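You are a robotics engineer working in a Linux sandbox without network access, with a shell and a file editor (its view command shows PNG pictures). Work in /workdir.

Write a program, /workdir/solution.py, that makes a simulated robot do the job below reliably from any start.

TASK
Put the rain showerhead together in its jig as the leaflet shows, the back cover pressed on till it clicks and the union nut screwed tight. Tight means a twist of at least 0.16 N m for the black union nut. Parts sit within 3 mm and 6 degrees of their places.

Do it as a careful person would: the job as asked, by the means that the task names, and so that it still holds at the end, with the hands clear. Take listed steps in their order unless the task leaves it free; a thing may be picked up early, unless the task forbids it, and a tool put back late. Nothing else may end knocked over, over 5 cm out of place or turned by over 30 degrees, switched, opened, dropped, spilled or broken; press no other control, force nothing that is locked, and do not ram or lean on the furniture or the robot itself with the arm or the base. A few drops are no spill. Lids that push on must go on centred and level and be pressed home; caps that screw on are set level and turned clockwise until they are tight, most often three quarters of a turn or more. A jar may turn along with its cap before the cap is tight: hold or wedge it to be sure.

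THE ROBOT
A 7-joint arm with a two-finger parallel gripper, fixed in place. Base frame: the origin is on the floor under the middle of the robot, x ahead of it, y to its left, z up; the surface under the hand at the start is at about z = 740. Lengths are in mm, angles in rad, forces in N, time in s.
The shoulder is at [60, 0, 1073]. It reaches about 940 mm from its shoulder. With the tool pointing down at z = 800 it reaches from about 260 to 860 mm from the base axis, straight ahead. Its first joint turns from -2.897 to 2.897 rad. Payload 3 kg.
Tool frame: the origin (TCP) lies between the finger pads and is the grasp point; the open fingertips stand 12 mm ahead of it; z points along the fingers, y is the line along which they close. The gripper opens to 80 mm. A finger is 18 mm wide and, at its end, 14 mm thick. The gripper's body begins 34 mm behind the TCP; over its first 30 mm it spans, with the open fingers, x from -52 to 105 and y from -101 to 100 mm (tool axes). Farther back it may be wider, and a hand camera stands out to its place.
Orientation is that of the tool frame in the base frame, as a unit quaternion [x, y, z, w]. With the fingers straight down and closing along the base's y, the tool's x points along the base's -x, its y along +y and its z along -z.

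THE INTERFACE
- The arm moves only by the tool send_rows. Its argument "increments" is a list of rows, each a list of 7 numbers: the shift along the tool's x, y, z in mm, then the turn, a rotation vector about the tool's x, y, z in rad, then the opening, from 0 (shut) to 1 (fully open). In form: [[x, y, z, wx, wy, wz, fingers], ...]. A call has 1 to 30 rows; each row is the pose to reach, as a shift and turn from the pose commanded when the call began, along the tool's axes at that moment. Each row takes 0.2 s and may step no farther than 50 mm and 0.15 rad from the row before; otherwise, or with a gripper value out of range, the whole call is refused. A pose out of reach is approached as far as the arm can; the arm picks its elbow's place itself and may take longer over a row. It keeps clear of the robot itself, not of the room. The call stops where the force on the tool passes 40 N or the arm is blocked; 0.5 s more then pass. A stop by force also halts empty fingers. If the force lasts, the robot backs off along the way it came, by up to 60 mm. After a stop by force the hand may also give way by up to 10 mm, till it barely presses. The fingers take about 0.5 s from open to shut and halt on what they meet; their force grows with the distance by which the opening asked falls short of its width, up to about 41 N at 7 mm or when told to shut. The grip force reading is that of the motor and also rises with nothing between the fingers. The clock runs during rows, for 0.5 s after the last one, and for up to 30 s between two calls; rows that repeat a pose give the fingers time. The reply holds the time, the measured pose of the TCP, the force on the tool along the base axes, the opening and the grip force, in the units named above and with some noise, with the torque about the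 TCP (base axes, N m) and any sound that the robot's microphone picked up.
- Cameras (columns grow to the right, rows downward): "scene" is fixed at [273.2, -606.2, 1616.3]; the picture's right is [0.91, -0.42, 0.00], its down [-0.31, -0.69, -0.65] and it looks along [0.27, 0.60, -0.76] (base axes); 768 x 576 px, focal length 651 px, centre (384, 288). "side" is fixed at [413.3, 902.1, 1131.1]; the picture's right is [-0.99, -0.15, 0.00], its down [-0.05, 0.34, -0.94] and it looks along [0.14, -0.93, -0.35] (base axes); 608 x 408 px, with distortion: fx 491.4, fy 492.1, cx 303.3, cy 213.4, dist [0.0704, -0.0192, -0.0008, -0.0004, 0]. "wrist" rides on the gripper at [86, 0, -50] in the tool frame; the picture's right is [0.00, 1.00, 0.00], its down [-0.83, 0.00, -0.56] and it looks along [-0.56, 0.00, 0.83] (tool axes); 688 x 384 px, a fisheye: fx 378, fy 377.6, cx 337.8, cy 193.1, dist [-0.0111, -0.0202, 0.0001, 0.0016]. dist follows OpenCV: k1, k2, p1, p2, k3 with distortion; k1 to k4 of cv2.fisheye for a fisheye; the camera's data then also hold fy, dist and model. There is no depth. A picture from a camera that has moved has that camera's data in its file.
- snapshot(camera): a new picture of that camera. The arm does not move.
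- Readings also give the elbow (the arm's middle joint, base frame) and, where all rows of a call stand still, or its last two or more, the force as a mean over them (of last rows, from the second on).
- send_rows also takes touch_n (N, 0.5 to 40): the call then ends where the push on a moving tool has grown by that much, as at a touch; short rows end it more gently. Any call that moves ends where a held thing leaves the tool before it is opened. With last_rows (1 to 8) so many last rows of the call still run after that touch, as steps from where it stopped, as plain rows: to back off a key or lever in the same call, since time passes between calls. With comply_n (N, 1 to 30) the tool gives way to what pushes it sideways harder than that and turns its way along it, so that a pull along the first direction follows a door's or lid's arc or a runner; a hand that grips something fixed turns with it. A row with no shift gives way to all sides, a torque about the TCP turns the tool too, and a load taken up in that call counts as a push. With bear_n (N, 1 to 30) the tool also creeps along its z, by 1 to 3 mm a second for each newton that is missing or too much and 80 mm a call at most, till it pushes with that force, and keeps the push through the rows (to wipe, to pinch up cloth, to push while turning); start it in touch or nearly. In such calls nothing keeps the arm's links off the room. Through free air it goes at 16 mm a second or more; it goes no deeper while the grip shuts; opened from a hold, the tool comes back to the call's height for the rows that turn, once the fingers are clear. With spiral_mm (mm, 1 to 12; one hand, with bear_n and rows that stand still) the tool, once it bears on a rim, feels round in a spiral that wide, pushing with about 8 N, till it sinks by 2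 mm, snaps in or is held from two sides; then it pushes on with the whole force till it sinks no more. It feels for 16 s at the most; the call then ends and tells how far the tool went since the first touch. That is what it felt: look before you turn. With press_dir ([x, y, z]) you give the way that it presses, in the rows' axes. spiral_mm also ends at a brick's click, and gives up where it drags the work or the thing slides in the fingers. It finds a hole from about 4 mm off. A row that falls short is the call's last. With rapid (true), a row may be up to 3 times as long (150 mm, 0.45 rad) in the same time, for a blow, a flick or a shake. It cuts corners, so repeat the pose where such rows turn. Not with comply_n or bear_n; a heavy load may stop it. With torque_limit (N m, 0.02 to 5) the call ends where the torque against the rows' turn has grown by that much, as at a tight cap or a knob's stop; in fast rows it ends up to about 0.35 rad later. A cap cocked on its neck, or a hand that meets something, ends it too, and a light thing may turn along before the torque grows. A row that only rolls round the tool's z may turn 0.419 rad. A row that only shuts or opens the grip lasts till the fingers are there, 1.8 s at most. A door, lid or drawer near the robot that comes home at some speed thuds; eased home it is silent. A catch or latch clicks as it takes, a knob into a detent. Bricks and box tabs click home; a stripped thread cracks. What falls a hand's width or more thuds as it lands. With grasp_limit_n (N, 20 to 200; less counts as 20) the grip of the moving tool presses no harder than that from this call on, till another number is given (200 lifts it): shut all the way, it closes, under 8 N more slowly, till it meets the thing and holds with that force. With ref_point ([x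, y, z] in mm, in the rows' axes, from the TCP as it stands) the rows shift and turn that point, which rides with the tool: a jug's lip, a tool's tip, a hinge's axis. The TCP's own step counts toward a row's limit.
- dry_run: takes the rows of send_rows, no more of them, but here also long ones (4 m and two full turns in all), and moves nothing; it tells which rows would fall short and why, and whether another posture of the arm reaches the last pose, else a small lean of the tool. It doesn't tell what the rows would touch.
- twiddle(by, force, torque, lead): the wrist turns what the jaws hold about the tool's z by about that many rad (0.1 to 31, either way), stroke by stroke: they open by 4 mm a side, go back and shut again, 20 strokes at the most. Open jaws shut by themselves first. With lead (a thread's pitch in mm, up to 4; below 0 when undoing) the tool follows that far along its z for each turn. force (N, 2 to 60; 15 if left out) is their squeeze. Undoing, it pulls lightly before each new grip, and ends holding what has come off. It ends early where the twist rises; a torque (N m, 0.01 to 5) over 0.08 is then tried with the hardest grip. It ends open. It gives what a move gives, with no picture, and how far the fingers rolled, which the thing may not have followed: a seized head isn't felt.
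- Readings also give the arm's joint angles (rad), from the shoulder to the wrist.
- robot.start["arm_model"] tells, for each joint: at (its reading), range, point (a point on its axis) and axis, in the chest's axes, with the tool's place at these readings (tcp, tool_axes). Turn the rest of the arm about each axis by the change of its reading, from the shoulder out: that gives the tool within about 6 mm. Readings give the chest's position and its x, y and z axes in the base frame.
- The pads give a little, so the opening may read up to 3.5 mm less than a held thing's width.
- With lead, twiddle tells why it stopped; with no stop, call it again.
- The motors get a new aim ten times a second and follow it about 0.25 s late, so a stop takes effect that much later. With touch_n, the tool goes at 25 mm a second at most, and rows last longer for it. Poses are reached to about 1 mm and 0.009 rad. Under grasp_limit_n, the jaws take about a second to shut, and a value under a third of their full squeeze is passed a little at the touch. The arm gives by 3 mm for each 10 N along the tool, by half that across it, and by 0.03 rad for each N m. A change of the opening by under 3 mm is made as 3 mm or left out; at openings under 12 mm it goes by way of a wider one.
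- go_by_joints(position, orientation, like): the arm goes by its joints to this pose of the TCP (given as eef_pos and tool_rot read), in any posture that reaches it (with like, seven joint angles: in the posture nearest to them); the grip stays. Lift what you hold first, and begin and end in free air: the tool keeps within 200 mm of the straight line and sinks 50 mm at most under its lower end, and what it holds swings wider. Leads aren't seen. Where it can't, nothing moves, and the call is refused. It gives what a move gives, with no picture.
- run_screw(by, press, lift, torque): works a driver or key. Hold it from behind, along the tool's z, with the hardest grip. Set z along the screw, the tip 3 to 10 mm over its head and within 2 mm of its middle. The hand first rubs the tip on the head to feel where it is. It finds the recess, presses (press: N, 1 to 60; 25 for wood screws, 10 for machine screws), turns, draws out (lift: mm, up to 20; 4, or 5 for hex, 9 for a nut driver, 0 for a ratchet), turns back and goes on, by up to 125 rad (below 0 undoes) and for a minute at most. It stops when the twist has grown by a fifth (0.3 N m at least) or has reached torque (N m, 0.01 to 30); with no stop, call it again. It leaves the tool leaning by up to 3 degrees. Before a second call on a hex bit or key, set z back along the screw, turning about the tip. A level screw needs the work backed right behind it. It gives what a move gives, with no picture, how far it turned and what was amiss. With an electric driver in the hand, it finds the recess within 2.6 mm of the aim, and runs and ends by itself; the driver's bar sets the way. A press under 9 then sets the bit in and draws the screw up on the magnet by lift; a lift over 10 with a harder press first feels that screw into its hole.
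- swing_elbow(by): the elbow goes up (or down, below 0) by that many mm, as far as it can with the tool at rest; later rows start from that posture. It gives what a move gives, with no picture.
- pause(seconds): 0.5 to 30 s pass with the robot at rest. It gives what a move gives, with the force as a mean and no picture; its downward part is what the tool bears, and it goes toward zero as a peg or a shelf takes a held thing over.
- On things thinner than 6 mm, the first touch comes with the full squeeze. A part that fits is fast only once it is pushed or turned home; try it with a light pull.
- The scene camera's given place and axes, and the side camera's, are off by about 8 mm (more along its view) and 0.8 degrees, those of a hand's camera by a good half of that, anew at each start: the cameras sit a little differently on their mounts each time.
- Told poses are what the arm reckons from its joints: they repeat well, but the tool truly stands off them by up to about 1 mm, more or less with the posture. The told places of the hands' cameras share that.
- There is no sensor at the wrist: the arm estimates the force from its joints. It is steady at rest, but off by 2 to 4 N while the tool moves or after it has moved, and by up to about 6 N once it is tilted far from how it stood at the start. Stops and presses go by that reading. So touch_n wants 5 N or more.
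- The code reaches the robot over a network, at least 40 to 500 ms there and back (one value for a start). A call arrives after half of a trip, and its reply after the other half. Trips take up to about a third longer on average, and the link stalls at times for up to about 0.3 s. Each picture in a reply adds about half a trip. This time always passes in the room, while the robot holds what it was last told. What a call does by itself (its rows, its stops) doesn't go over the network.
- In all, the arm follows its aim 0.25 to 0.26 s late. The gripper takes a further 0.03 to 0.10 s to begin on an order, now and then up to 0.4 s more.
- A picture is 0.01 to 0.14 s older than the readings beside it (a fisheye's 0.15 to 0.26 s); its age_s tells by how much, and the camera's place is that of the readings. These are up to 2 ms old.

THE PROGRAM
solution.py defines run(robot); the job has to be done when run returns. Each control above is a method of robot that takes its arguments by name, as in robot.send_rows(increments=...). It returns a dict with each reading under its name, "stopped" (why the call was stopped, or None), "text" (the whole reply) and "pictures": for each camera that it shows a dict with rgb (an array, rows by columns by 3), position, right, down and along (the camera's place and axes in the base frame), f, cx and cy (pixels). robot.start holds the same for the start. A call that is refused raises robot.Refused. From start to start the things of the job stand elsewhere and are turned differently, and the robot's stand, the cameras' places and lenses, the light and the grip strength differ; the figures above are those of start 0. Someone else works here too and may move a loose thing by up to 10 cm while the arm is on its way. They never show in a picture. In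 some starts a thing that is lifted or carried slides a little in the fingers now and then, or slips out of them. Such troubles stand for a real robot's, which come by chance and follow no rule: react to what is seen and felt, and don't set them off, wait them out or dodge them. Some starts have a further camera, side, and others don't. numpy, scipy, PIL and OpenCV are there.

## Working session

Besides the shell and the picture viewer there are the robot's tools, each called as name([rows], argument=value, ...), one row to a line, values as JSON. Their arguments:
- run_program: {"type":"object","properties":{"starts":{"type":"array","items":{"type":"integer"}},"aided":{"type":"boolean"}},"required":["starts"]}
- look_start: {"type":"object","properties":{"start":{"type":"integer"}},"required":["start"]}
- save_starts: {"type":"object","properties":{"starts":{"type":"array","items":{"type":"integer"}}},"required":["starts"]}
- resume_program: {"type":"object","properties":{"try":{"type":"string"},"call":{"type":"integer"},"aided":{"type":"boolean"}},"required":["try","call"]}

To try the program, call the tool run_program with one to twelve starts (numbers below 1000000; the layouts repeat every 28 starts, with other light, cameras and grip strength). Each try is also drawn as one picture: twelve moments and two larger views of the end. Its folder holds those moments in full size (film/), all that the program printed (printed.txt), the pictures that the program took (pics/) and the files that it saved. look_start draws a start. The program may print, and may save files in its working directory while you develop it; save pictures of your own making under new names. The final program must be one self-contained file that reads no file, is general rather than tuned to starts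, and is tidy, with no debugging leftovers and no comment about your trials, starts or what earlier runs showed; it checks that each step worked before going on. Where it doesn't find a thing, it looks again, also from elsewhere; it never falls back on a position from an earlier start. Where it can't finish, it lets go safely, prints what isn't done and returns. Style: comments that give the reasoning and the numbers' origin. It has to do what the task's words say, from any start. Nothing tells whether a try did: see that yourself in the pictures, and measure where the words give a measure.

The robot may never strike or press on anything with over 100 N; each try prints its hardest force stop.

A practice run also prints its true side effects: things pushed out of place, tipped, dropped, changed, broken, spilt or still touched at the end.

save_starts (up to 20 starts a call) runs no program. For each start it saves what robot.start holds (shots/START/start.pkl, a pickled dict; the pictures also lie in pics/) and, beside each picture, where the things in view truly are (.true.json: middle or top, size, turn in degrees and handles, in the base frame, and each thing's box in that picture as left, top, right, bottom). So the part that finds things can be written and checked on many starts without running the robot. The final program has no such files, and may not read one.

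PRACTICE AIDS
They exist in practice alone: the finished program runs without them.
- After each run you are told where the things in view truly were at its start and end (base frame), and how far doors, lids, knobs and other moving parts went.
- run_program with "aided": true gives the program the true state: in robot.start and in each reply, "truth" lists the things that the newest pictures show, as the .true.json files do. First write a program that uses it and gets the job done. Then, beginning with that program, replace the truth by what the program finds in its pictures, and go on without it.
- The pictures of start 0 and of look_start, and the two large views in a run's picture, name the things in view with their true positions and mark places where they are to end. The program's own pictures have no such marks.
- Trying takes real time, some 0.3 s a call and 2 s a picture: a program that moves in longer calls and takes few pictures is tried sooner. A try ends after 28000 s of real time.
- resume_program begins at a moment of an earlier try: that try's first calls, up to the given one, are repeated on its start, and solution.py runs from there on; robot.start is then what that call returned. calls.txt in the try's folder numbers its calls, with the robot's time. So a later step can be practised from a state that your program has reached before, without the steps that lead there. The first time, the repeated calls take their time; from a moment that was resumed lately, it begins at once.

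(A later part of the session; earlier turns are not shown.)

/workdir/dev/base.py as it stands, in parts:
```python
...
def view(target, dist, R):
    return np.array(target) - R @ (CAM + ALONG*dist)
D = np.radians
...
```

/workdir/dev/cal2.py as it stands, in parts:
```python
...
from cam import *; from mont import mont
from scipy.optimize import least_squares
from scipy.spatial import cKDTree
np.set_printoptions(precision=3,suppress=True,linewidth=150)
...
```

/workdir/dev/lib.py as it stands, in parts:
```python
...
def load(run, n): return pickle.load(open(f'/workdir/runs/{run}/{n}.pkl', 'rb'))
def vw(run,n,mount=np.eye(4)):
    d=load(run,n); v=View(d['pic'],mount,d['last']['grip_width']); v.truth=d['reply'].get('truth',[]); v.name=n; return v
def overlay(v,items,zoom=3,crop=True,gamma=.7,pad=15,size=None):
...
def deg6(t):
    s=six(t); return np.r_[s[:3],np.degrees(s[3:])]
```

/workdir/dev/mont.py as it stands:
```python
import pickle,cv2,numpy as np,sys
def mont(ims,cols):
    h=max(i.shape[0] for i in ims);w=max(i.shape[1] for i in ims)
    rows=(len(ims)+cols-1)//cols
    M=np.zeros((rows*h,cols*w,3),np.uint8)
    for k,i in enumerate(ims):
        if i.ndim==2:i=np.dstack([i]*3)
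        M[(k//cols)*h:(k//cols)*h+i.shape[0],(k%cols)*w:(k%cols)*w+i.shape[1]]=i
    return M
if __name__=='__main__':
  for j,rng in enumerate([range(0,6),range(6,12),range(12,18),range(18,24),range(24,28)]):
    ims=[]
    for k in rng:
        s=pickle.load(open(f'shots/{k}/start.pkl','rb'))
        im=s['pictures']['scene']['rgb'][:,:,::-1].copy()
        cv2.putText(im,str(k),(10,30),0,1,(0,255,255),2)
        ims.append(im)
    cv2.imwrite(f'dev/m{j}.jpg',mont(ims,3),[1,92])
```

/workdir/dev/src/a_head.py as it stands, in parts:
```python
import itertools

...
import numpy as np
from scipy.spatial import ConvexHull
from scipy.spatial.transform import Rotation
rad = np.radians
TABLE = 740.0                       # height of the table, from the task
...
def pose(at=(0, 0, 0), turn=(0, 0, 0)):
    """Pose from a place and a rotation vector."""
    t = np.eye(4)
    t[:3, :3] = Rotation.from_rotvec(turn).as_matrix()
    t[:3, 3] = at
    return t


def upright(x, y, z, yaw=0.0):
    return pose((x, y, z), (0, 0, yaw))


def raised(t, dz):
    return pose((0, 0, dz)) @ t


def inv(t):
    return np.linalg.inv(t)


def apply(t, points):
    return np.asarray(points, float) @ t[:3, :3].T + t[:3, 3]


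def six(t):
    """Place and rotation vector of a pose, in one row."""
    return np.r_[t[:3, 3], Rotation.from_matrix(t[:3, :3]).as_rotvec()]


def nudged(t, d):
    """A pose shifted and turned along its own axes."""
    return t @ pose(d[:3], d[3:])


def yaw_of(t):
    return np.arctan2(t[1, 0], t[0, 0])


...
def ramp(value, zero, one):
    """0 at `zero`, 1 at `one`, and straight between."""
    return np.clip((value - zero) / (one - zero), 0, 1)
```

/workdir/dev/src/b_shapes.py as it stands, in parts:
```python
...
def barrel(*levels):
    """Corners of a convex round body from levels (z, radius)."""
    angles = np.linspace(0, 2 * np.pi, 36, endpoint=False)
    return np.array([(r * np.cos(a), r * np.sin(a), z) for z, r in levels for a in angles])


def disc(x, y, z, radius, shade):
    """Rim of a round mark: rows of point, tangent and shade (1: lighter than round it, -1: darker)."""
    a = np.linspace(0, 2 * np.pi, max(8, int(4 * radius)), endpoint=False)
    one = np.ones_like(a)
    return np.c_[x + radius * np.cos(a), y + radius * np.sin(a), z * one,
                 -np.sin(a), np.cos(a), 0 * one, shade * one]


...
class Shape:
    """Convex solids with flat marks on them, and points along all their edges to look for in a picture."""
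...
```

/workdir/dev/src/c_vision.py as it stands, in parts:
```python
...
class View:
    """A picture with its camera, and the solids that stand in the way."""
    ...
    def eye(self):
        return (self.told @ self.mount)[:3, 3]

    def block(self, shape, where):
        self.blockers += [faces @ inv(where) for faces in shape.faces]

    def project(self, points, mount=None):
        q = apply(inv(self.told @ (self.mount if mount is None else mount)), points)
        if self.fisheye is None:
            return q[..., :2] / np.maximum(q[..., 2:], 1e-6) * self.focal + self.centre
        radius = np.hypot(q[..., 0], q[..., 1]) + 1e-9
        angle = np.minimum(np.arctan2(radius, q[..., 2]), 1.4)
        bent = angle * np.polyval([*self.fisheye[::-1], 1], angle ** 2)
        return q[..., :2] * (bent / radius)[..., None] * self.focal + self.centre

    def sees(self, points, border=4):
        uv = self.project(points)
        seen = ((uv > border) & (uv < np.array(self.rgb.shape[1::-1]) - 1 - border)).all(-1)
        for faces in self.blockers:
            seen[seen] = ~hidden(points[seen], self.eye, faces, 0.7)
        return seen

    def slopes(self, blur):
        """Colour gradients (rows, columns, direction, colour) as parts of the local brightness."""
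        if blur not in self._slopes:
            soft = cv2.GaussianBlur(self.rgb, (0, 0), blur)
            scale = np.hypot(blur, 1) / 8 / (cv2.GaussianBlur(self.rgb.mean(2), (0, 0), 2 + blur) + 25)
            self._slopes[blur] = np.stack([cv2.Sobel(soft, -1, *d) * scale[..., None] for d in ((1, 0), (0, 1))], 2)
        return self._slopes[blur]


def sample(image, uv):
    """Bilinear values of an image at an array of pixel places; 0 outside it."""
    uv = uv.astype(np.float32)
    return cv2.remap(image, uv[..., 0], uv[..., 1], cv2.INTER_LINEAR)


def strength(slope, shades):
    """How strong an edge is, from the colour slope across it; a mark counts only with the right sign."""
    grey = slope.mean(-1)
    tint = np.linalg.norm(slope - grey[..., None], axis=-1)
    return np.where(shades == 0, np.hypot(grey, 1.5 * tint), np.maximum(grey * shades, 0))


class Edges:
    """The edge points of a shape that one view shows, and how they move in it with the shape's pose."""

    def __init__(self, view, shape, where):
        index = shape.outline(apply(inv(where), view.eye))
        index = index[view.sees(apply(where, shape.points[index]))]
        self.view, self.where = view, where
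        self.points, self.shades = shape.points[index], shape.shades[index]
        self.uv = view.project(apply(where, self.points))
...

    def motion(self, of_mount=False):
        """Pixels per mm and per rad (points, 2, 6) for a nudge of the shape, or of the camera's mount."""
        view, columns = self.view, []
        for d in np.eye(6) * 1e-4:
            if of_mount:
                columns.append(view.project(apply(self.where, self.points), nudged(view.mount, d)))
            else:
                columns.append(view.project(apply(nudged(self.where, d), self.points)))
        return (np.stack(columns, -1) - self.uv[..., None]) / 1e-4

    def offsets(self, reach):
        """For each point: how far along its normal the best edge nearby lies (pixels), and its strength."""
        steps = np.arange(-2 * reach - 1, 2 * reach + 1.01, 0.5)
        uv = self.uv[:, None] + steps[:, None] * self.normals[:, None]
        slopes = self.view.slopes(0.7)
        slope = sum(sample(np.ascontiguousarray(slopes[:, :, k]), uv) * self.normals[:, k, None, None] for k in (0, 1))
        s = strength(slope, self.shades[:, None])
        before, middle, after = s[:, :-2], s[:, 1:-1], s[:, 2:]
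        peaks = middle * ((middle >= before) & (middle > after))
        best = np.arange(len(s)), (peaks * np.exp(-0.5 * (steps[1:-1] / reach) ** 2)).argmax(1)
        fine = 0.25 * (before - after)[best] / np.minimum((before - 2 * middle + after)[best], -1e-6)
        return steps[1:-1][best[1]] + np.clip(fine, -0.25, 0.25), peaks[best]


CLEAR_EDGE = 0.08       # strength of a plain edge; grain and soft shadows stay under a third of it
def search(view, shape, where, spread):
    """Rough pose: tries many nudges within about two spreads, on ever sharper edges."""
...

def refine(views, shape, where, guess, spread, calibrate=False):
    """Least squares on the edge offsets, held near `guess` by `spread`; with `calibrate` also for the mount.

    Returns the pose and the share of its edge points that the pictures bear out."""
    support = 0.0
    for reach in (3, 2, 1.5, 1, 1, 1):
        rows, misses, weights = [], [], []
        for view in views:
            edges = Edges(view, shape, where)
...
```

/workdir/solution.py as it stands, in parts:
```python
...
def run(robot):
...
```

View /workdir/dev/a.png

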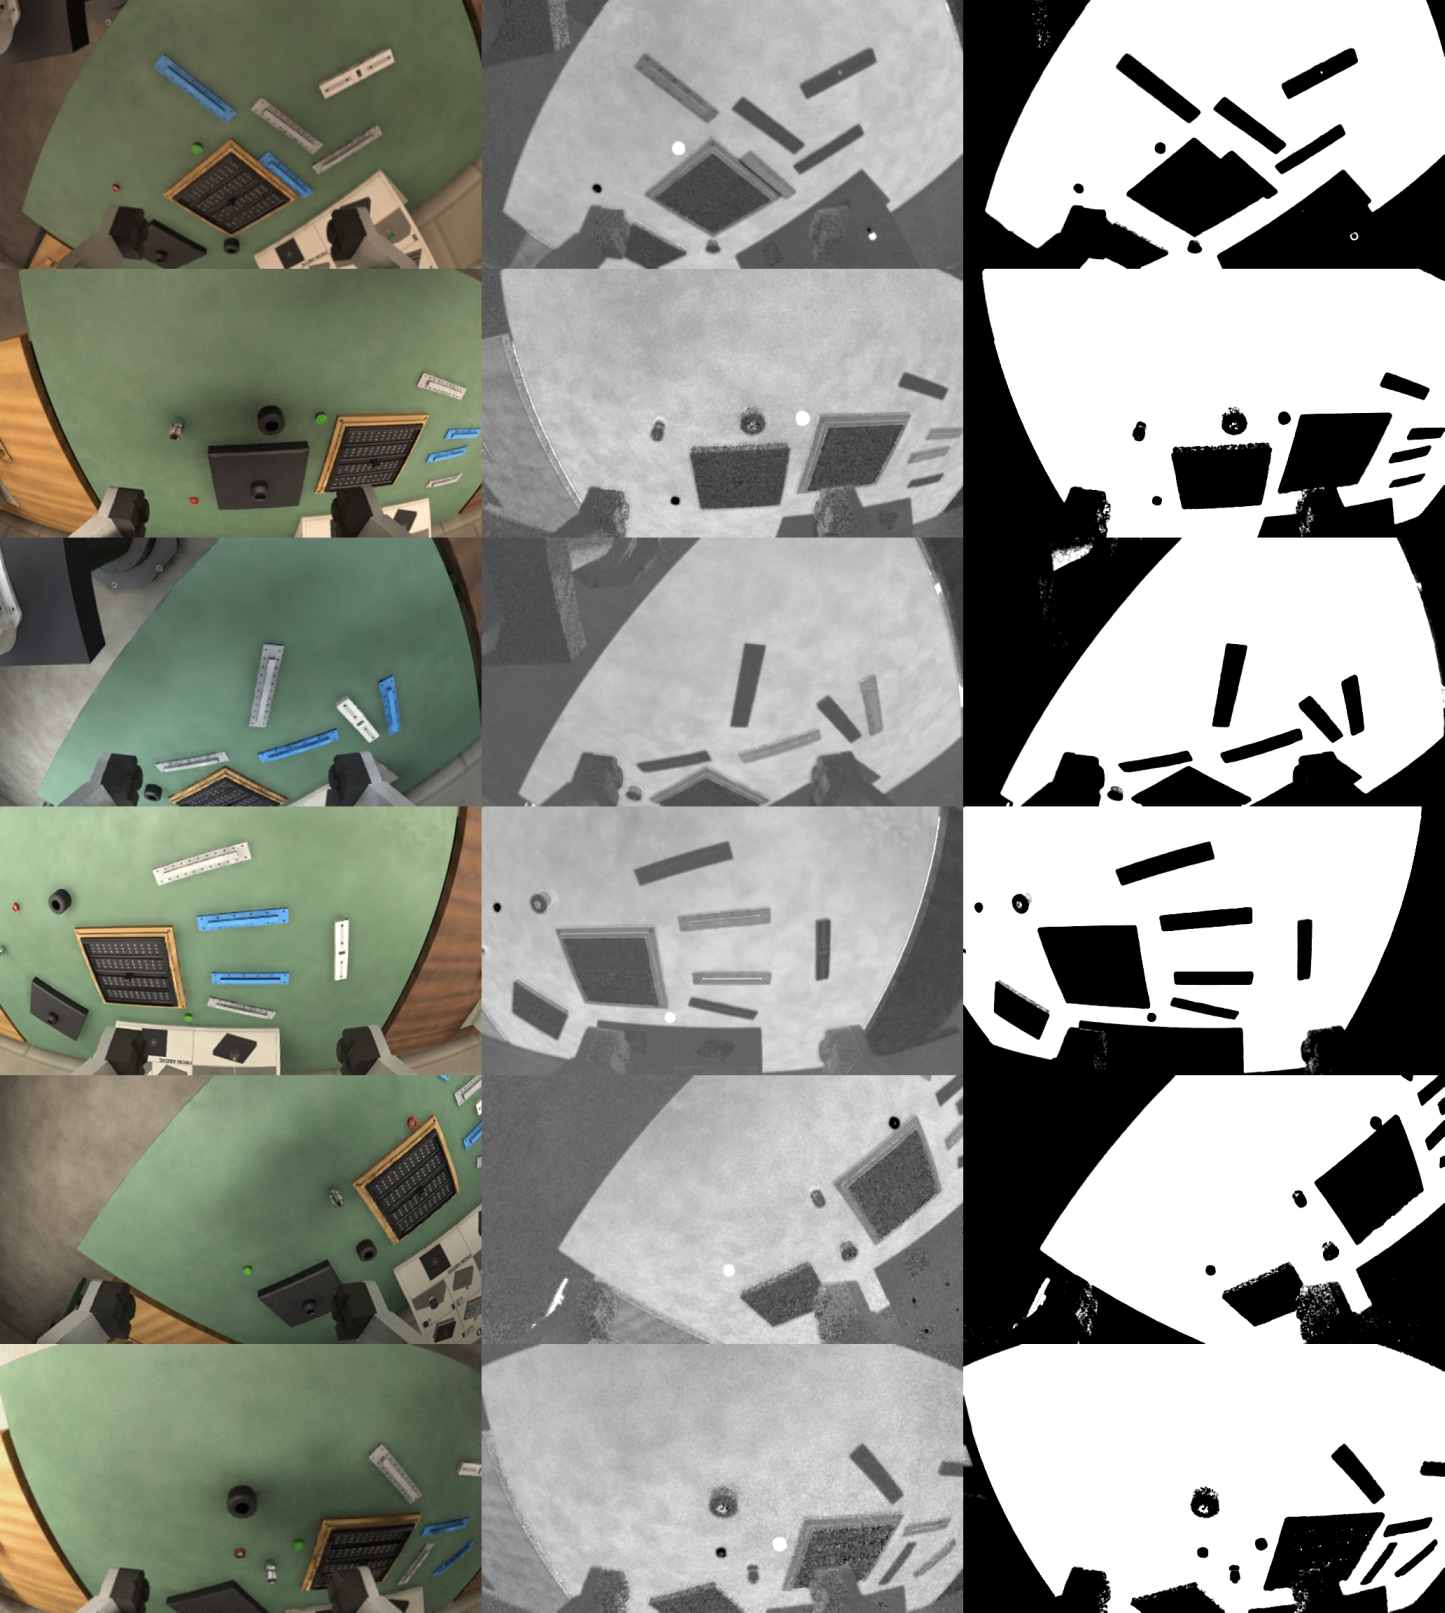

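```bash
cd /workdir; python - <<'E'
s=open('dev/src/c_vision.py').read()
# per-view fits only; the mount is solved from them
a=s.index('    def motion(self'); b=s.index('    def offsets')
s=s[:a]+'''    def motion(self):
        """Pixels per mm and per rad (points, 2, 6) for a nudge of the shape along its own axes."""
        columns = [self.view.project(apply(nudged(self.where, d), self.points)) for d in np.eye(6) * 1e-4]
        return (np.stack(columns, -1) - self.uv[..., None]) / 1e-4

'''+s[b:]
a=s.index('def refine(')
s=s[:a]+'''def refine(views, shape, where, guess, spread):
    """Least squares on the edge offsets, held near `guess` by `spread`.

    Returns the pose and the share of its edge points that the pictures bear out."""
    support = 0.0
    for reach in (3, 2, 1.5, 1, 1, 1):
        seen = [edges for edges in (Edges(view, shape, where) for view in views) if len(edges.uv) >= 12]
        if not seen:
            return where, 0.0
        rows = np.vstack([np.einsum("ni,nij->nj", edges.normals, edges.motion()) for edges in seen])
        misses, strengths = np.hstack([edges.offsets(reach) for edges in seen])
        weights = ramp(strengths, CLEAR_EDGE / 4, CLEAR_EDGE)
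        support = np.mean((np.abs(misses) < 1.2) * ramp(weights, 0, 0.4))
        astray, firmness, step = six(inv(guess) @ where), 1 / np.square(spread), np.zeros(6)
        for _ in range(4):
            w = weights / (1 + ((misses - rows @ step) / (0.5 * reach)) ** 2)
            step = np.linalg.solve(rows.T * w @ rows + np.diag(firmness), rows.T * w @ misses - firmness * astray)
        where = nudged(where, step)
    return where, support


def fit(view, shape, guess, spread, *more_views):
    """Pose of a shape near `guess`; spread: how far off that may be along its own axes, in mm and degrees."""
    spread = np.r_[spread[:3], rad(spread[3:])] + 1e-4
    return refine([view, *more_views], shape, search(view, shape, guess, spread), guess, spread)


def spots(view, paint, z, size, centre, reach, round_=False, frame=None):
    """Places near `centre` where a patch of one paint and size lies at height z with the table all round it.

    With `frame`, wood of that width has to lie between the two. Returns (score, pose on the table), best first."""
    cell = 1.5 if max(size) < 60 else 3.0
    steps = np.arange(-reach - max(size) / 2, reach + max(size) / 2, cell)
    x, y = np.meshgrid(centre[0] + steps, centre[1] + steps)
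    points = np.dstack([x, y, np.full_like(x, z)])
    uv = view.project(points)
    seen = view.sees(points.reshape(-1, 3)).reshape(x.shape).astype(np.float32)
    half = np.array(size) / 2
    bands = [(paint, -1e3, -1), ("table", 7 + (frame or 0), 16 + (frame or 0))] + [("wood", 3, frame)] * bool(frame)
    maps = [sample(view.paints[name], uv) * seen for name, _, _ in bands]
    steps = np.arange(-(n := int((np.hypot(*half) + bands[1][2]) / cell)), n + 1) * cell
    best, best_yaw = np.zeros(x.shape), np.zeros(x.shape)
    for yaw in [0] if round_ else rad(np.arange(0, 90 if size[0] == size[1] else 180, 4)):
        u, v = np.meshgrid(steps, steps)
        u, v = u * np.cos(yaw) + v * np.sin(yaw), v * np.cos(yaw) - u * np.sin(yaw)
        outside = np.hypot(u, v) - half[0] if round_ else np.maximum(np.abs(u) - half[0], np.abs(v) - half[1])
        score = 1.0
        for (_, inner, outer), image in zip(bands, maps):
            band = ((outside > inner) & (outside < outer)).astype(np.float32)
            hits, looked = (cv2.filter2D(m, -1, band / band.sum(), borderType=cv2.BORDER_CONSTANT) for m in (image, seen))
            score = score * hits / np.maximum(looked, 0.8)      # up to a fifth may be out of sight
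        best_yaw[score > best] = yaw
        best = np.maximum(best, score)
    peaks = (best > 0.15) & (best == cv2.dilate(best, np.ones((11, 11))))
    found = [(best[i], upright(x[i], y[i], TABLE, best_yaw[i])) for i in zip(*np.nonzero(peaks))]
    return sorted(found, key=lambda f: -f[0])
'''
s=s.replace('''    def project(self, points, mount=None):
        q = apply(inv(self.told @ (self.mount if mount is None else mount)), points)
''','''    def project(self, points):
        q = apply(inv(self.told @ self.mount), points)
''')
s=s.replace('''        return self._slopes[blur]
''','''        return self._slopes[blur]

    @functools.cached_property
    def paints(self):
        """How much each pixel looks like each material (0 to 1), with the table as the reference for cast and light."""
        r, g, b = np.log(cv2.GaussianBlur(self.rgb, (0, 0), 0.7) + 6).transpose(2, 0, 1)
        green, warm, light = g - (r + b) / 2, r - b, (r + g + b) / 3
        # `green` is 0.2 on the table, 0.7 on the limiter, -0.2 on the washer and 0 on all that is grey.
        plain = (np.abs(green - 0.21) < 0.11) & (np.abs(warm - 0.05) < 0.3)
        if plain.mean() > 0.01:
            warm, light = warm - np.median(warm[plain]), light - np.median(light[plain])
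        plain = (plain & (light > -0.9)).astype(np.float32)
        light = light - cv2.blur(light * plain, (91, 91)) / (cv2.blur(plain, (91, 91)) + 0.01)
        untinted, dark = ramp(np.abs(warm), 0.35, 0.2), ramp(light, -0.55, -0.85)
        neutral = untinted * ramp(np.abs(green - 0.01), 0.11, 0.06)
        return {"table": untinted * ramp(green, 0.07, 0.13) * ramp(green, 0.42, 0.32) * (1 - dark),
                "black": np.maximum(neutral * ramp(light, 0.25, 0.05), dark),
                "pale": neutral * ramp(light, -0.4, -0.1),
                "chrome": neutral,
                "blue": ramp(warm, -0.35, -0.6),
                "red": ramp(warm, 0.25, 0.45) * ramp(green, 0.0, -0.08),
                "wood": ramp(warm, 0.2, 0.4) * ramp(np.abs(green - 0.08), 0.2, 0.12),
                "green": ramp(green, 0.36, 0.5)}
''')
open('dev/src/c_vision.py','w').write(s)
s=open('dev/src/a_head.py').read().replace('import itertools','import functools\nimport itertools').replace('from scipy.spatial import ConvexHull','from scipy.optimize import least_squares\nfrom scipy.spatial import ConvexHull')
open('dev/src/a_head.py','w').write(s)
E
cat > dev/t3.py <<'E'
exec(open('/workdir/dev/lib.py').read())
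import time
for k in range(28):
    s=pickle.load(open(f'shots/{k}/start.pkl','rb')); v=View(s['pictures']['scene'])
    t=[t for f in glob.glob(f'shots/{k}/pics/*.true.json') for t in json.load(open(f))['things'] if 'face' in t['name']]
    t0=time.time();F=spots(v,'black',757,(180,180),(250,0),700,frame=18)
    w=F[0][1]; F2=spots(View(s['pictures']['wrist'],opening=80),'black',757,(180,180),w[:2,3],40,frame=18)
    print(k,[round(f[0],2) for f in F],w[:2,3],np.degrees(yaw_of(w)).round(),t and (t[0]['centre'],t[0]['yaw']),round(time.time()-t0,1),[(round(f[0],2),f[1][:2,3]) for f in F2[:1]])
E
python dev/t3.py | sed 's/np.float64//g'
```

```text
0 [(0.94)] [651.  14.] 0.0 [] 3.3 [((0.43), array([641.,  19.]))]
1 [(0.76)] [660. 206.] 0.0 ([643.0, 206.0, 764.0], -90.0) 3.3 [((0.69), array([638., 205.]))]
2 [(0.64), (0.16)] [ 621. -112.] 0.0 ([643.0, -94.0, 764.0], -90.0) 3.0 [((0.35), array([638., -86.]))]
3 [(0.87)] [ 651. -151.] 0.0 [] 3.1 [((0.29), array([ 644., -128.]))]
4 [(0.91)] [639.  92.] 0.0 ([643.0, 106.0, 764.0], -90.0) 3.2 [((0.71), array([632., 103.]))]
5 [(0.64)] [477. 500.] 44.0 [] 3.3 [((0.44), array([485., 490.]))]
6 [(0.81)] [621. 131.] 0.0 [] 3.4 [((0.44), array([641., 103.]))]
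7 [(0.9)] [645. -43.] 0.0 ([643.0, -44.0, 764.0], -90.0) 3.3 [((0.82), array([635., -38.]))]
8 [(0.63)] [627. -73.] 0.0 ([643.0, -94.0, 764.0], -90.0) 3.2 [((0.42), array([632., -83.]))]
9 [(0.77)] [552. 398.] 48.0 [] 3.1 []
10 [(0.84)] [612. -43.] 0.0 ([643.0, -44.0, 764.0], -90.0) 3.0 [((0.76), array([641., -50.]))]
11 [(0.87)] [ 636. -175.] 0.0 ([643.0, -144.0, 764.0], -90.0) 3.1 [((0.7), array([ 638., -146.]))]
12 [(0.82)] [645. -46.] 0.0 ([643.0, -44.0, 764.0], -90.0) 3.2 [((0.81), array([641., -47.]))]
13 [(0.98)] [648. -34.] 0.0 ([643.0, -44.0, 764.0], -90.0) 3.1 [((0.48), array([632., -41.]))]
14 [(0.86)] [ 660. -130.] 0.0 ([643.0, -144.0, 764.0], -90.0) 3.1 [((0.33), array([ 632., -140.]))]
15 [(0.69)] [507. 452.] 44.0 ([521.0, 459.0, 764.0], -45.0) 3.1 [((0.46), array([515., 457.]))]
16 [(0.57)] [ 627. -136.] 0.0 ([643.0, -144.0, 764.0], -90.0) 3.3 [((0.59), array([ 638., -143.]))]
17 [(0.89)] [648. 107.] 0.0 [] 3.3 [((0.45), array([641., 112.]))]
18 [(0.77)] [ 639. -100.] 0.0 [] 3.3 [((0.82), array([638., -89.]))]
19 [(0.7)] [486. 488.] 44.0 ([486.0, 494.0, 764.0], -45.0) 3.1 [((0.59), array([485., 487.]))]
20 [(0.76)] [657. 191.] 0.0 [] 3.1 [((0.19), array([641., 208.]))]
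21 [(0.79)] [624. -82.] 0.0 ([643.0, -94.0, 764.0], -90.0) 3.1 [((0.43), array([626., -95.]))]
22 [(0.83)] [534. 455.] 44.0 [] 3.0 [((0.5), array([512., 457.]))]
23 [(0.86)] [528. 437.] 44.0 ([521.0, 459.0, 764.0], -45.0) 3.1 [((0.45), array([515., 463.]))]
24 [(0.84)] [ 624. -103.] 0.0 ([643.0, -94.0, 764.0], -90.0) 3.2 [((0.66), array([641., -98.]))]
25 [(0.85)] [ 384. -553.] 44.0 ([388.0, -521.0, 764.0], -135.0) 3.0 [((0.16), array([ 383., -500.]))]
26 [(0.88)] [642.  47.] 0.0 ([643.0, 56.0, 764.0], -90.0) 3.0 [((0.57), array([638.,  58.]))]
27 [(0.76)] [642. -82.] 0.0 [] 3.0 [((0.36), array([641., -92.]))]
```

```bash
cd /workdir; cat > dev/src/d_parts.py <<'E'


# ---------------------------------------------------------------- the parts
# Sizes are in mm and were measured in close-up pictures. A part's frame lies in the middle of
# its foot, with z up and x along it; the plate's x runs along its pockets.

POCKETS = (-63, -24, 24, 63)


def pocket_dots(y):
    return [disc(14 * i, y + 8 * j, 4, 1.7, 1) for i in range(-5, 6) for j in (-1, 0, 1)]


def strip_dots(pitch, radius):
    return [disc(x, y, 5, radius, -1) for x in range(-70, 71, pitch) for y in (-9.5, 9.5)]


PLATE = Shape(marks=[dot for y in POCKETS for dot in pocket_dots(y)])
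STRIP = block((0, 78, 14), (5, 78, 14)), block((5, 58, 4.5), (15, 58, 4.5))
SHAPES = {
    "grey": Shape(STRIP, strip_dots(14, 1.5)),
    "blue": Shape(STRIP, strip_dots(28, 2)),
    "spreader": Shape([block((0, 72, 13), (9, 72, 13), (10, 71, 12))], [disc(x, 0, 10, 2.4, -1) for x in POCKETS]),
    "cover": Shape([block((0, 90, 90), (22, 90, 90), (25, 87, 87)), barrel((25, 16), (53, 16))],
                   [disc(0, 0, 53, 11, -1)], 3),
    "limiter": Shape([barrel((0, 9.8), (12, 9.8))], [], 1),
    "washer": Shape([barrel((0, 9.8), (10, 9.8))], [disc(0, 0, 10, 6, 0)], 1),
    "ball joint": Shape([barrel((26, 9.5), (44, 9.5))], [disc(0, 0, 44, 6.75, -1)], 1),
    "nut": Shape([barrel((0, 21), (26, 21), (28, 19))], [disc(0, 0, 28, 10.75, -1)], 1.5),
}


def plate_in(view, near):
    """The face plate's pose as one view shows it, or None: first the jig's frame, then the dots in the pockets."""
    for _, jig in spots(view, "black", TABLE + 17, (180, 180), near, 70, frame=18)[:1]:
        where, support = max((fit(view, PLATE, raised(jig, 10) @ upright(0, 0, 0, turn), (5, 5, 4, 0.5, 0.5, 1.5))
                              for turn in (0, np.pi / 2)), key=lambda f: f[1])
        # The dots repeat, so a fit may sit one dot off: step to a neighbour for as long as it fits better.
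        while True:
            shifted = max((fit(view, PLATE, where @ pose(step), (0.5, 0.5, 1, 0.5, 0.5, 0.3))
                           for step in ((14, 0, 0), (-14, 0, 0), (0, 8, 0), (0, -8, 0))), key=lambda f: f[1])
            if shifted[1] < support + 0.02:
                return where if support > 0.8 else None
            where, support = shifted
    return None


def calibrate(views, sightings):
    """The camera's mount and the plate's pose that make all sightings of the plate agree."""
    corners = block((4, 60, 60))
    first = sightings[0]
    sightings = [s @ upright(0, 0, 0, np.pi * (s[:3, 0] @ first[:3, 0] < 0)) for s in sightings]
    seen = [apply(inv(v.told @ v.mount) @ s, corners) for v, s in zip(views, sightings)]

    def misses(x):
        plate = apply(nudged(first, x[6:]), corners)
        return np.concatenate([(apply(v.told @ pose(x[:3], x[3:6]), s) - plate).ravel() for v, s in zip(views, seen)])

    result = least_squares(misses, np.zeros(12), x_scale=[1, 1, 1, 0.01, 0.01, 0.01] * 2)
    return pose(result.x[:3], result.x[3:6]), nudged(first, result.x[6:]), np.abs(result.fun).max()
E
cat > dev/t1.py <<'E'
exec(open('/workdir/dev/lib.py').read())
import time
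for run,n in(('004_start24',15),('006_start8',5)):
    V=[vw(run,f'cal_{k:02d}') for k in range(n)]
    t0=time.time();S=[plate_in(v,(650,-80)) for v in V];print(time.time()-t0)
    for s in S: print(None if s is None else deg6(s))
    ok=[i for i,s in enumerate(S) if s is not None]
    for sub in (ok,ok[:5]):
        m,w,e=calibrate([V[i] for i in sub],[S[i] for i in sub]);print(deg6(m),deg6(w),e)
        if sub is ok: np.save(f'dev/mount_{run[9:]}.npy',m); np.save(f'dev/plate_{run[9:]}.npy',w)
E
rm dev/mount_* dev/plate_*; python dev/t1.py
```

```text
25.64682126045227
[643.01 -94.94 751.42  -0.23   0.06  90.12]
[643.88 -95.35 751.27  -0.28  -0.19  90.2 ]
[642.65 -94.6  751.26  -0.27   0.04  90.08]
[642.59 -94.72 751.4   -0.22   0.26  90.12]
[642.7  -94.39 751.61   0.     0.39  90.13]
[643.01 -95.4  751.21  -0.29   0.14  90.16]
[642.48 -94.53 751.19  -0.25  -0.01  90.12]
[643.25 -94.41 751.28  -0.12  -0.18  90.1 ]
[643.13 -94.38 751.21   0.06  -0.28  90.09]
[643.24 -93.9  751.36   0.17  -0.2   90.19]
[643.07 -94.09 751.35   0.27  -0.12  90.12]
[642.67 -94.3  751.7    0.31   0.11  90.12]
[643.19 -94.24 751.35   0.09  -0.22  90.14]
[643.11 -95.1  751.36  -0.28   0.04  90.08]
[642.81 -94.65 751.41  -0.28   0.02  90.12]
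[-0.41  0.13  1.09  0.24  0.18  0.01] [642.86 -94.49 750.04   0.03   0.06  90.21] 0.4319380043056853
[-0.49  0.28  1.21  0.26  0.23  0.02] [643.05 -94.5  750.04   0.07   0.02  90.23] 0.33578685502041594
8.198513269424438
[649.21 -92.26 743.16  -0.13  -0.32  90.43]
[645.44 -92.4  740.36   0.05  -0.5   90.3 ]
[ 645.53 -101.76  743.14   -0.31    0.23   90.48]
[640.3  -88.98 743.19   0.4   -0.06  90.38]
[636.1  -97.12 743.34   0.24   0.38  90.41]
[-1.41 -0.55 -8.65  0.31 -0.33  0.24] [642.89 -95.32 749.22   0.04   0.05  90.04] 0.47860914690954814
[-1.41 -0.55 -8.65  0.31 -0.33  0.24] [642.89 -95.32 749.22   0.04   0.05  90.04] 0.47860914690954814
```

```bash
cd /workdir; ls dev/*.npy; cat > dev/t4.py <<'E'
exec(open('/workdir/dev/lib.py').read())
M=np.load('dev/mount_24.npy')
K={'grey':('grey','grey'),'blue':('blue','blue'),'spreader':('white','white'),'cover':('cover','cover'),'limiter':('green','green'),'washer':('red','red'),'ball joint':('ball','ball'),'nut':('nut','nut')}
def truthpose(v,tn,near=None):
    T=[t for t in v.truth if tn in t['name']]
    P=[upright(*t['centre'][:2],t['foot_top_z'][0],rad(t['yaw']+90*('white' in tn))) for t in T]
    return min(P,key=lambda p:np.linalg.norm(v.project(p[:3,3])-v.centre))
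if __name__=='__main__':
  ims=[]
  for k,(fn,tn) in K.items():
    V=[vw('004_start24',os.path.basename(f)[:-4],M) for f in sorted(glob.glob(f'runs/004_start24/{fn}?.pkl'))]
    g=truthpose(V[0],tn)
    for v in V:
        w,s=fit(v,SHAPES[k],g,(2,2,1,.3,.3,2 if k in('grey','blue','spreader','cover') else 0)); print(k,deg6(inv(g)@w),round(s,2))
    for v in V[:2] if k!='ball joint' else V[:3]: ims.append(overlay(v,[(SHAPES[k],w)],size=(480,400)))
  cv2.imwrite('dev/a.png',mont(ims[:8],4)); cv2.imwrite('dev/b.png',mont(ims[8:],4))
E
python dev/t4.py
```

```text
dev/mount_24.npy
dev/mount_8.npy
dev/plate_24.npy
dev/plate_8.npy
dev/x24.npy
grey [ 0.5  -0.06  1.17  0.12 -0.08  0.11] 0.97
grey [0.09 0.21 1.41 0.42 0.17 0.2 ] 0.86
blue [-0.2  -1.01  1.3  -0.27  0.24  0.57] 0.98
blue [-0.18 -0.96  1.35 -0.08 -0.06  0.57] 0.98
blue [-0.21 -0.91  1.2   0.27  0.15  0.63] 0.78
blue [-0.48 -1.4   1.22  0.13 -0.04  0.57] 0.78
spreader [ 0.65 -0.51  0.16 -0.03 -0.    0.69] 0.99
spreader [ 0.83 -0.59  0.18  0.02  0.08  0.66] 1.0
spreader [ 1.02 -0.71  0.44  0.01  0.07  0.68] 0.93
cover [ 0.29 -1.92 -1.83  0.34 -0.3   0.  ] 0.8
cover [ 0.04 -0.93 -2.19 -0.04  0.49 -0.24] 0.81
cover [-0.54 -0.99 -1.59 -0.02  0.44 -0.26] 0.86
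limiter [-0.04  1.67 -2.57  0.02  0.06 -0.  ] 0.86
limiter [ 0.21  0.56 -1.28  0.13  0.04 -0.  ] 0.81
washer [-1.88  0.43 -2.16  0.03 -0.05  0.  ] 0.84
washer [-1.7   0.4  -2.38  0.02 -0.04  0.  ] 0.97
ball joint [-0.91  0.4  -1.13 -0.05  0.16  0.  ] 0.73
ball joint [ 2.17 -1.35  0.54 -0.05 -0.    0.  ] 0.71
ball joint [-0.59  0.33 -1.03 -0.02  0.07 -0.  ] 0.83
nut [ 0.35 -1.61 -0.41 -0.17  0.06 -0.  ] 0.91
nut [ 0.32 -1.54  0.11 -0.04  0.   -0.  ] 1.0
nut [ 0.66 -1.45 -0.47  0.08  0.15 -0.  ] 0.97
```

View /workdir/dev/a.png

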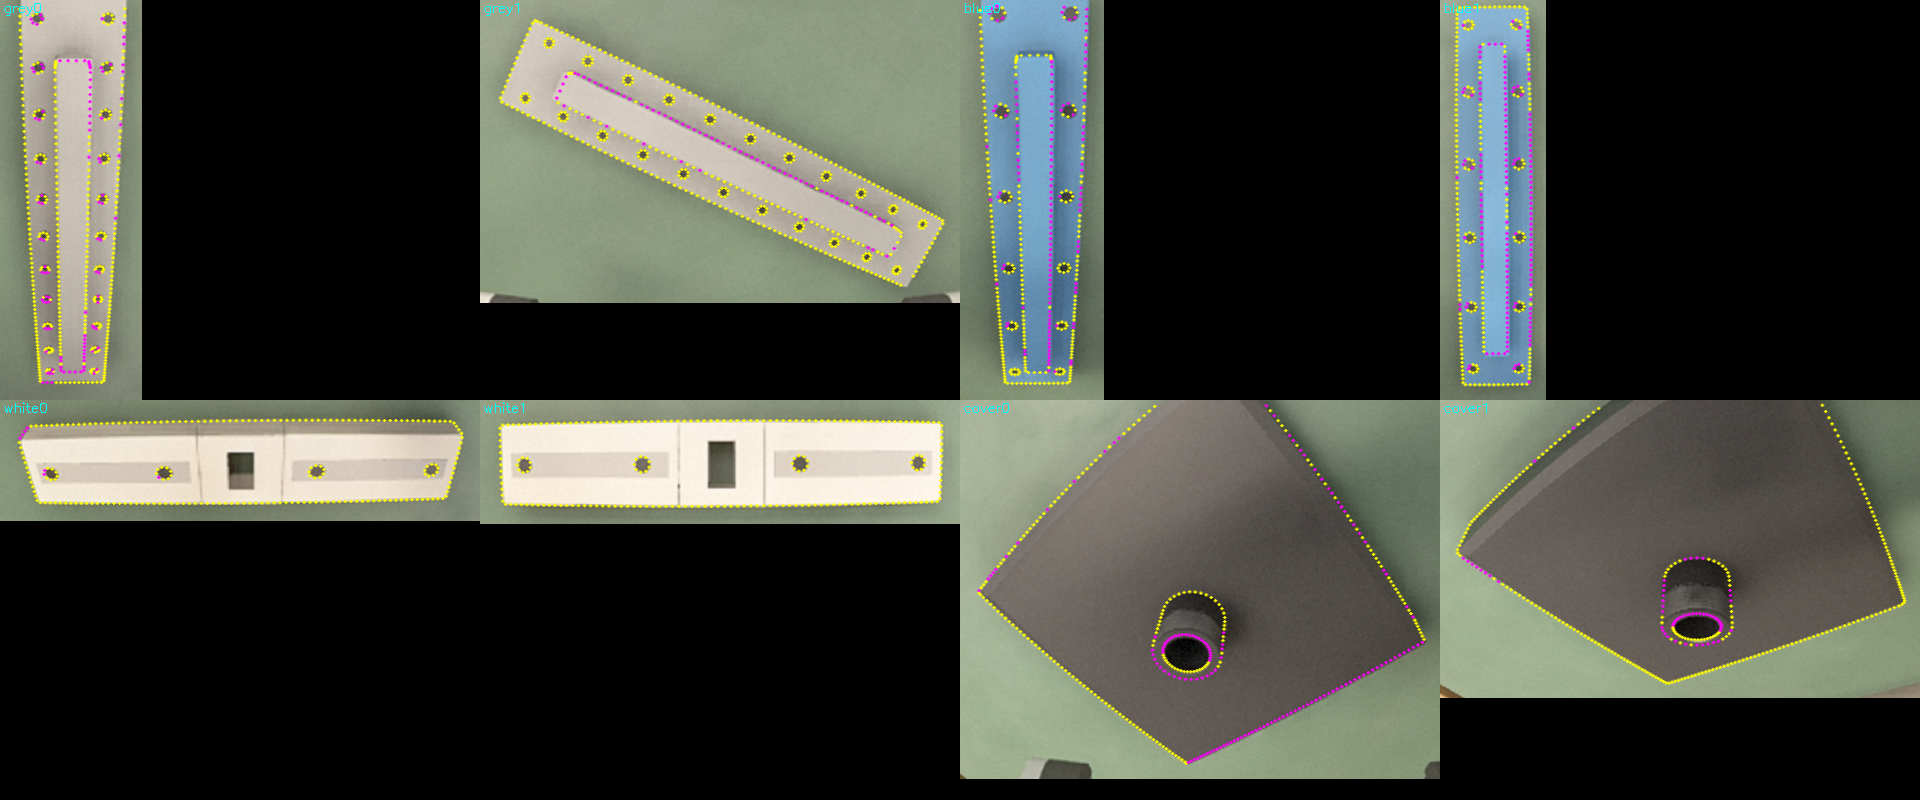

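View /workdir/dev/b.png

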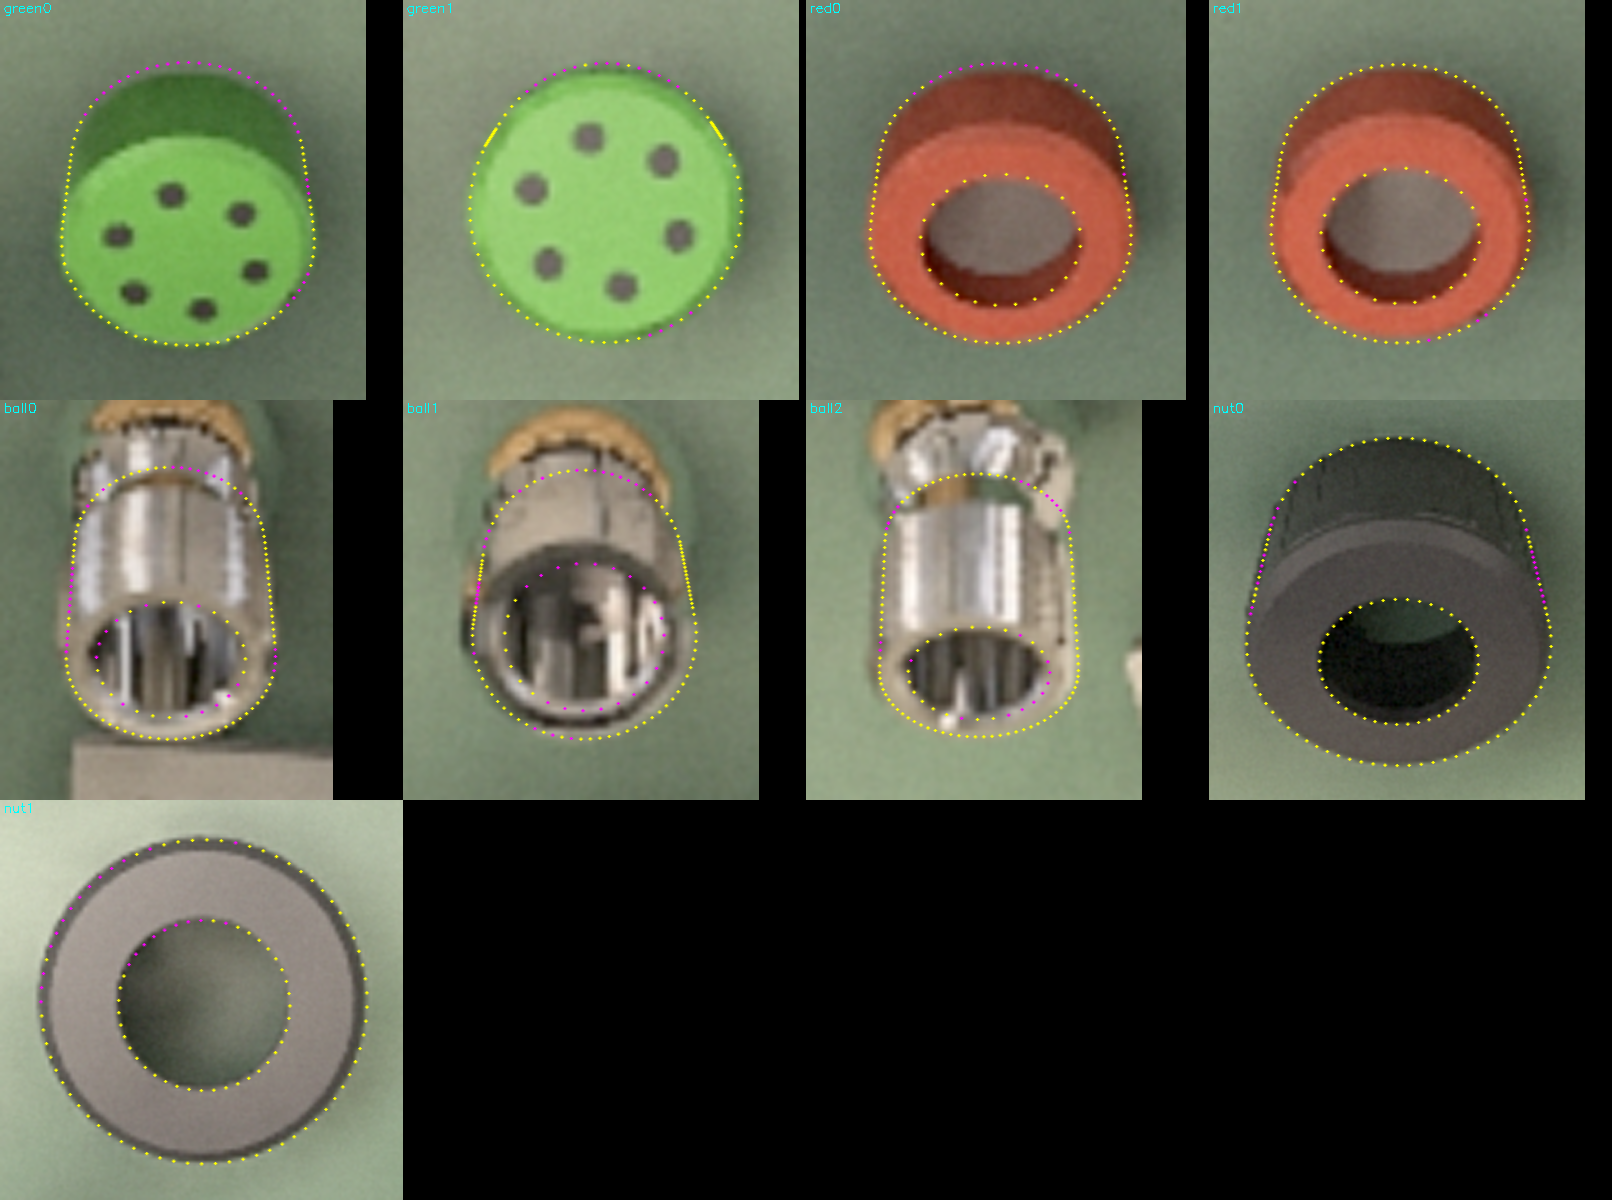

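```bash
cd /workdir; cat > dev/t5.py <<'E'
exec(open('/workdir/dev/t4.py').read().split("if __name__")[0])
from scipy.optimize import minimize
M8=np.load('dev/mount_8.npy')
def sd(p,r,y,z): return [disc(x,s*y,z,r,-1) for x in range(-70,71,p) for s in(-1,1)]
def strip(p):
    return lambda L,W,h,c,y,r,rl,rw: Shape([block((0,L,W),(h-c,L,W),(h,L-c,W-c)),block((h,rl,rw),(14.2,rl,rw),(15,rl-.8,rw-.8))],sd(p,r,y,h))
DEF={'grey':(strip(14),[78,14,6,.3,9.5,1.5,58,4.5]),'blue':(strip(28),[78,14,6,.3,9.5,2,58,4.5]),
'spreader':(lambda L,W,h,c,r,hx,hy:Shape([block((0,L-c,W-c),(c,L,W),(h-c,L,W),(h,L-c,W-c))],[disc(x,0,h,r,-1) for x in POCKETS]),[72,13,10,.8,2.4,4,7]),
'cover':(lambda L,h,c,H,rn,rb,hb,hs:Shape([block((0,L,L),(hs,L,L),(h,L-c,L-c)),barrel((h,rn),(H,rn))],[disc(0,0,hb,rb,-1)],3),[90,24,3,53,16.5,10.5,51,21]),
'limiter':(lambda r,h,c,d:Shape([barrel((0,r-d),(d,r),(h-c,r),(h,r-c))],[],1),[9.8,12,.8,.8]),
'washer':(lambda r,h,c,d,b:Shape([barrel((0,r-d),(d,r),(h-c,r),(h,r-c))],[disc(0,0,h,b,0)],1),[9.8,10,.8,.8,6]),
'ball joint':(lambda r,h,b,l:Shape([barrel((l,r),(h,r))],[disc(0,0,h,b,-1)],1),[9.8,44,7.3,28]),
'nut':(lambda r,h,c,d,b:Shape([barrel((0,r-d),(d,r),(h-c,r),(h,r-c))],[disc(0,0,h,b,-1)],1.5),[21,28,2,.5,10.75])}
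E8={'grey':('006_start8',['strip0_near','strip3_near','strip0_grip']),'blue':('006_start8',['strip1_near','strip2_near','strip1_grip']),'spreader':('006_start8',['white_near','white_grip']),'cover':('006_start8',['cover_near','cover_over','cover_grip']),
'limiter':('007_start8',['green_near','green_over']),'washer':('007_start8',['red_near','red_over']),'ball joint':('007_start8',['ball_near','ball_over','ball_grip']),'nut':('007_start8',['nut_near','nut_over','nut_grip'])}
for k in sys.argv[1:]:
    fn,tn=K[k]; mk,x0=DEF[k]; x=np.array(x0,float)
    V=[(vw('004_start24',os.path.basename(f)[:-4],M),740.) for f in sorted(glob.glob(f'runs/004_start24/{fn}?.pkl'))]+[(vw(E8[k][0],n,M8),739.4) for n in E8[k][1]]
    sp=np.array((2,2,.3,.15,.15,2 if k in('grey','blue','spreader','cover') else 0))
    G=[];W=[]
    for v,z in V:
        g=truthpose(v,tn); g[2,3]=z; G.append(g); W.append(fit(v,mk(*x),g,sp)[0])
    spr=np.r_[sp[:3],rad(sp[3:])]+1e-4
    from scipy.spatial import cKDTree
    for it in range(6):
        S=mk(*x); D=[]
        for i,(v,z) in enumerate(V):
            W[i],s=refine([v],S,W[i],G[i],spr); e=Edges(v,S,W[i]); m,st=e.offsets(2 if it<3 else 1)
            D.append((e,m,ramp(st,.02,.08)))
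        n=len(x); rows=[];rhs=[];ws=[]
        dS=[mk(*(x+np.eye(n)[j]*.05)) for j in range(n)]
        for i,(e,m,w) in enumerate(D):
            J=np.zeros((len(m),n+6*len(V)))
            for j in range(n):
                e2=Edges(e.view,dS[j],W[i]); ix=cKDTree(np.c_[e2.points,e2.normals*0]).query(np.c_[e.points,e.normals*0])[1]
                J[:,j]=np.clip(((e2.uv[ix]-e.uv)*e.normals).sum(1)/.05,-8,8)
            J[:,n+6*i:n+6*i+6]=np.einsum('ni,nij->nj',e.normals,e.motion())
            rows.append(J);rhs.append(m);ws.append(w/(1+(m/.7)**2))
        J=np.vstack(rows);m=np.concatenate(rhs);w=np.concatenate(ws)
        firm=np.r_[np.ones(n)*1,np.tile(4/spr**2,len(V))]; ast=np.r_[x-x0,np.concatenate([six(inv(g)@w_) for g,w_ in zip(G,W)])]
        d=np.linalg.solve(J.T*w@J+np.diag(firm),J.T*w@m-firm*ast); x=np.maximum(x+d[:n],.05)
        for i in range(len(V)): W[i]=nudged(W[i],d[n+6*i:n+6*i+6])
    print(k,x,'rms',np.sqrt((w*m*m).sum()/w.sum()).round(2),'dz',np.array([w_[2,3]-g[2,3] for w_,g in zip(W,G)]))
    cv2.imwrite(f'dev/dim_{fn}.png',mont([overlay(v,[(mk(*x),w_)],size=(480,400)) for (v,z),w_ in zip(V,W)],4))
E
python dev/t5.py grey blue spreader cover limiter washer "ball joint" nut
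```

```text
grey [77.4  13.96  5.88  0.05  9.48  1.44 58.17  4.61] rms 0.37 dz [ 0.13  0.36 -0.01  0.03 -0.52]
blue [78.08 14.06  5.6   0.05  9.51  1.93 58.    4.62] rms 0.35 dz [ 0.16  0.31  0.14  0.22  0.18 -0.08 -0.23]
spreader [71.81 12.95 10.22  0.67  2.29  4.    7.  ] rms 0.3 dz [-0.03  0.01  0.09 -0.17 -0.12]
cover [89.75 23.76  4.17 51.19 16.18 10.17 51.86 21.07] rms 0.37 dz [-0.15  0.02  0.05  0.2  -0.1   0.03]
limiter [ 9.67 12.06  0.74  1.23] rms 0.34 dz [ 0.02  0.03 -0.   -0.04]
washer [ 9.69 10.25  0.88  1.25  5.78] rms 0.24 dz [ 0.02 -0.02  0.06 -0.05]
ball joint [ 9.77 43.04  6.46 26.95] rms 0.6 dz [ 0.03 -0.02  0.07 -0.04 -0.04 -0.05]
nut [21.08 28.23  2.42  1.06 10.67] rms 0.3 dz [ 0.01 -0.04  0.03  0.11 -0.03 -0.06]
```

```bash
cd /workdir; python - <<'E'
import cv2,sys; sys.path.insert(0,'dev')
from mont import mont
cv2.imwrite('dev/a.png',mont([cv2.imread('dev/dim_cover.png'),cv2.imread('dev/dim_ball.png')],1))
E
```

```text
(no output)
```

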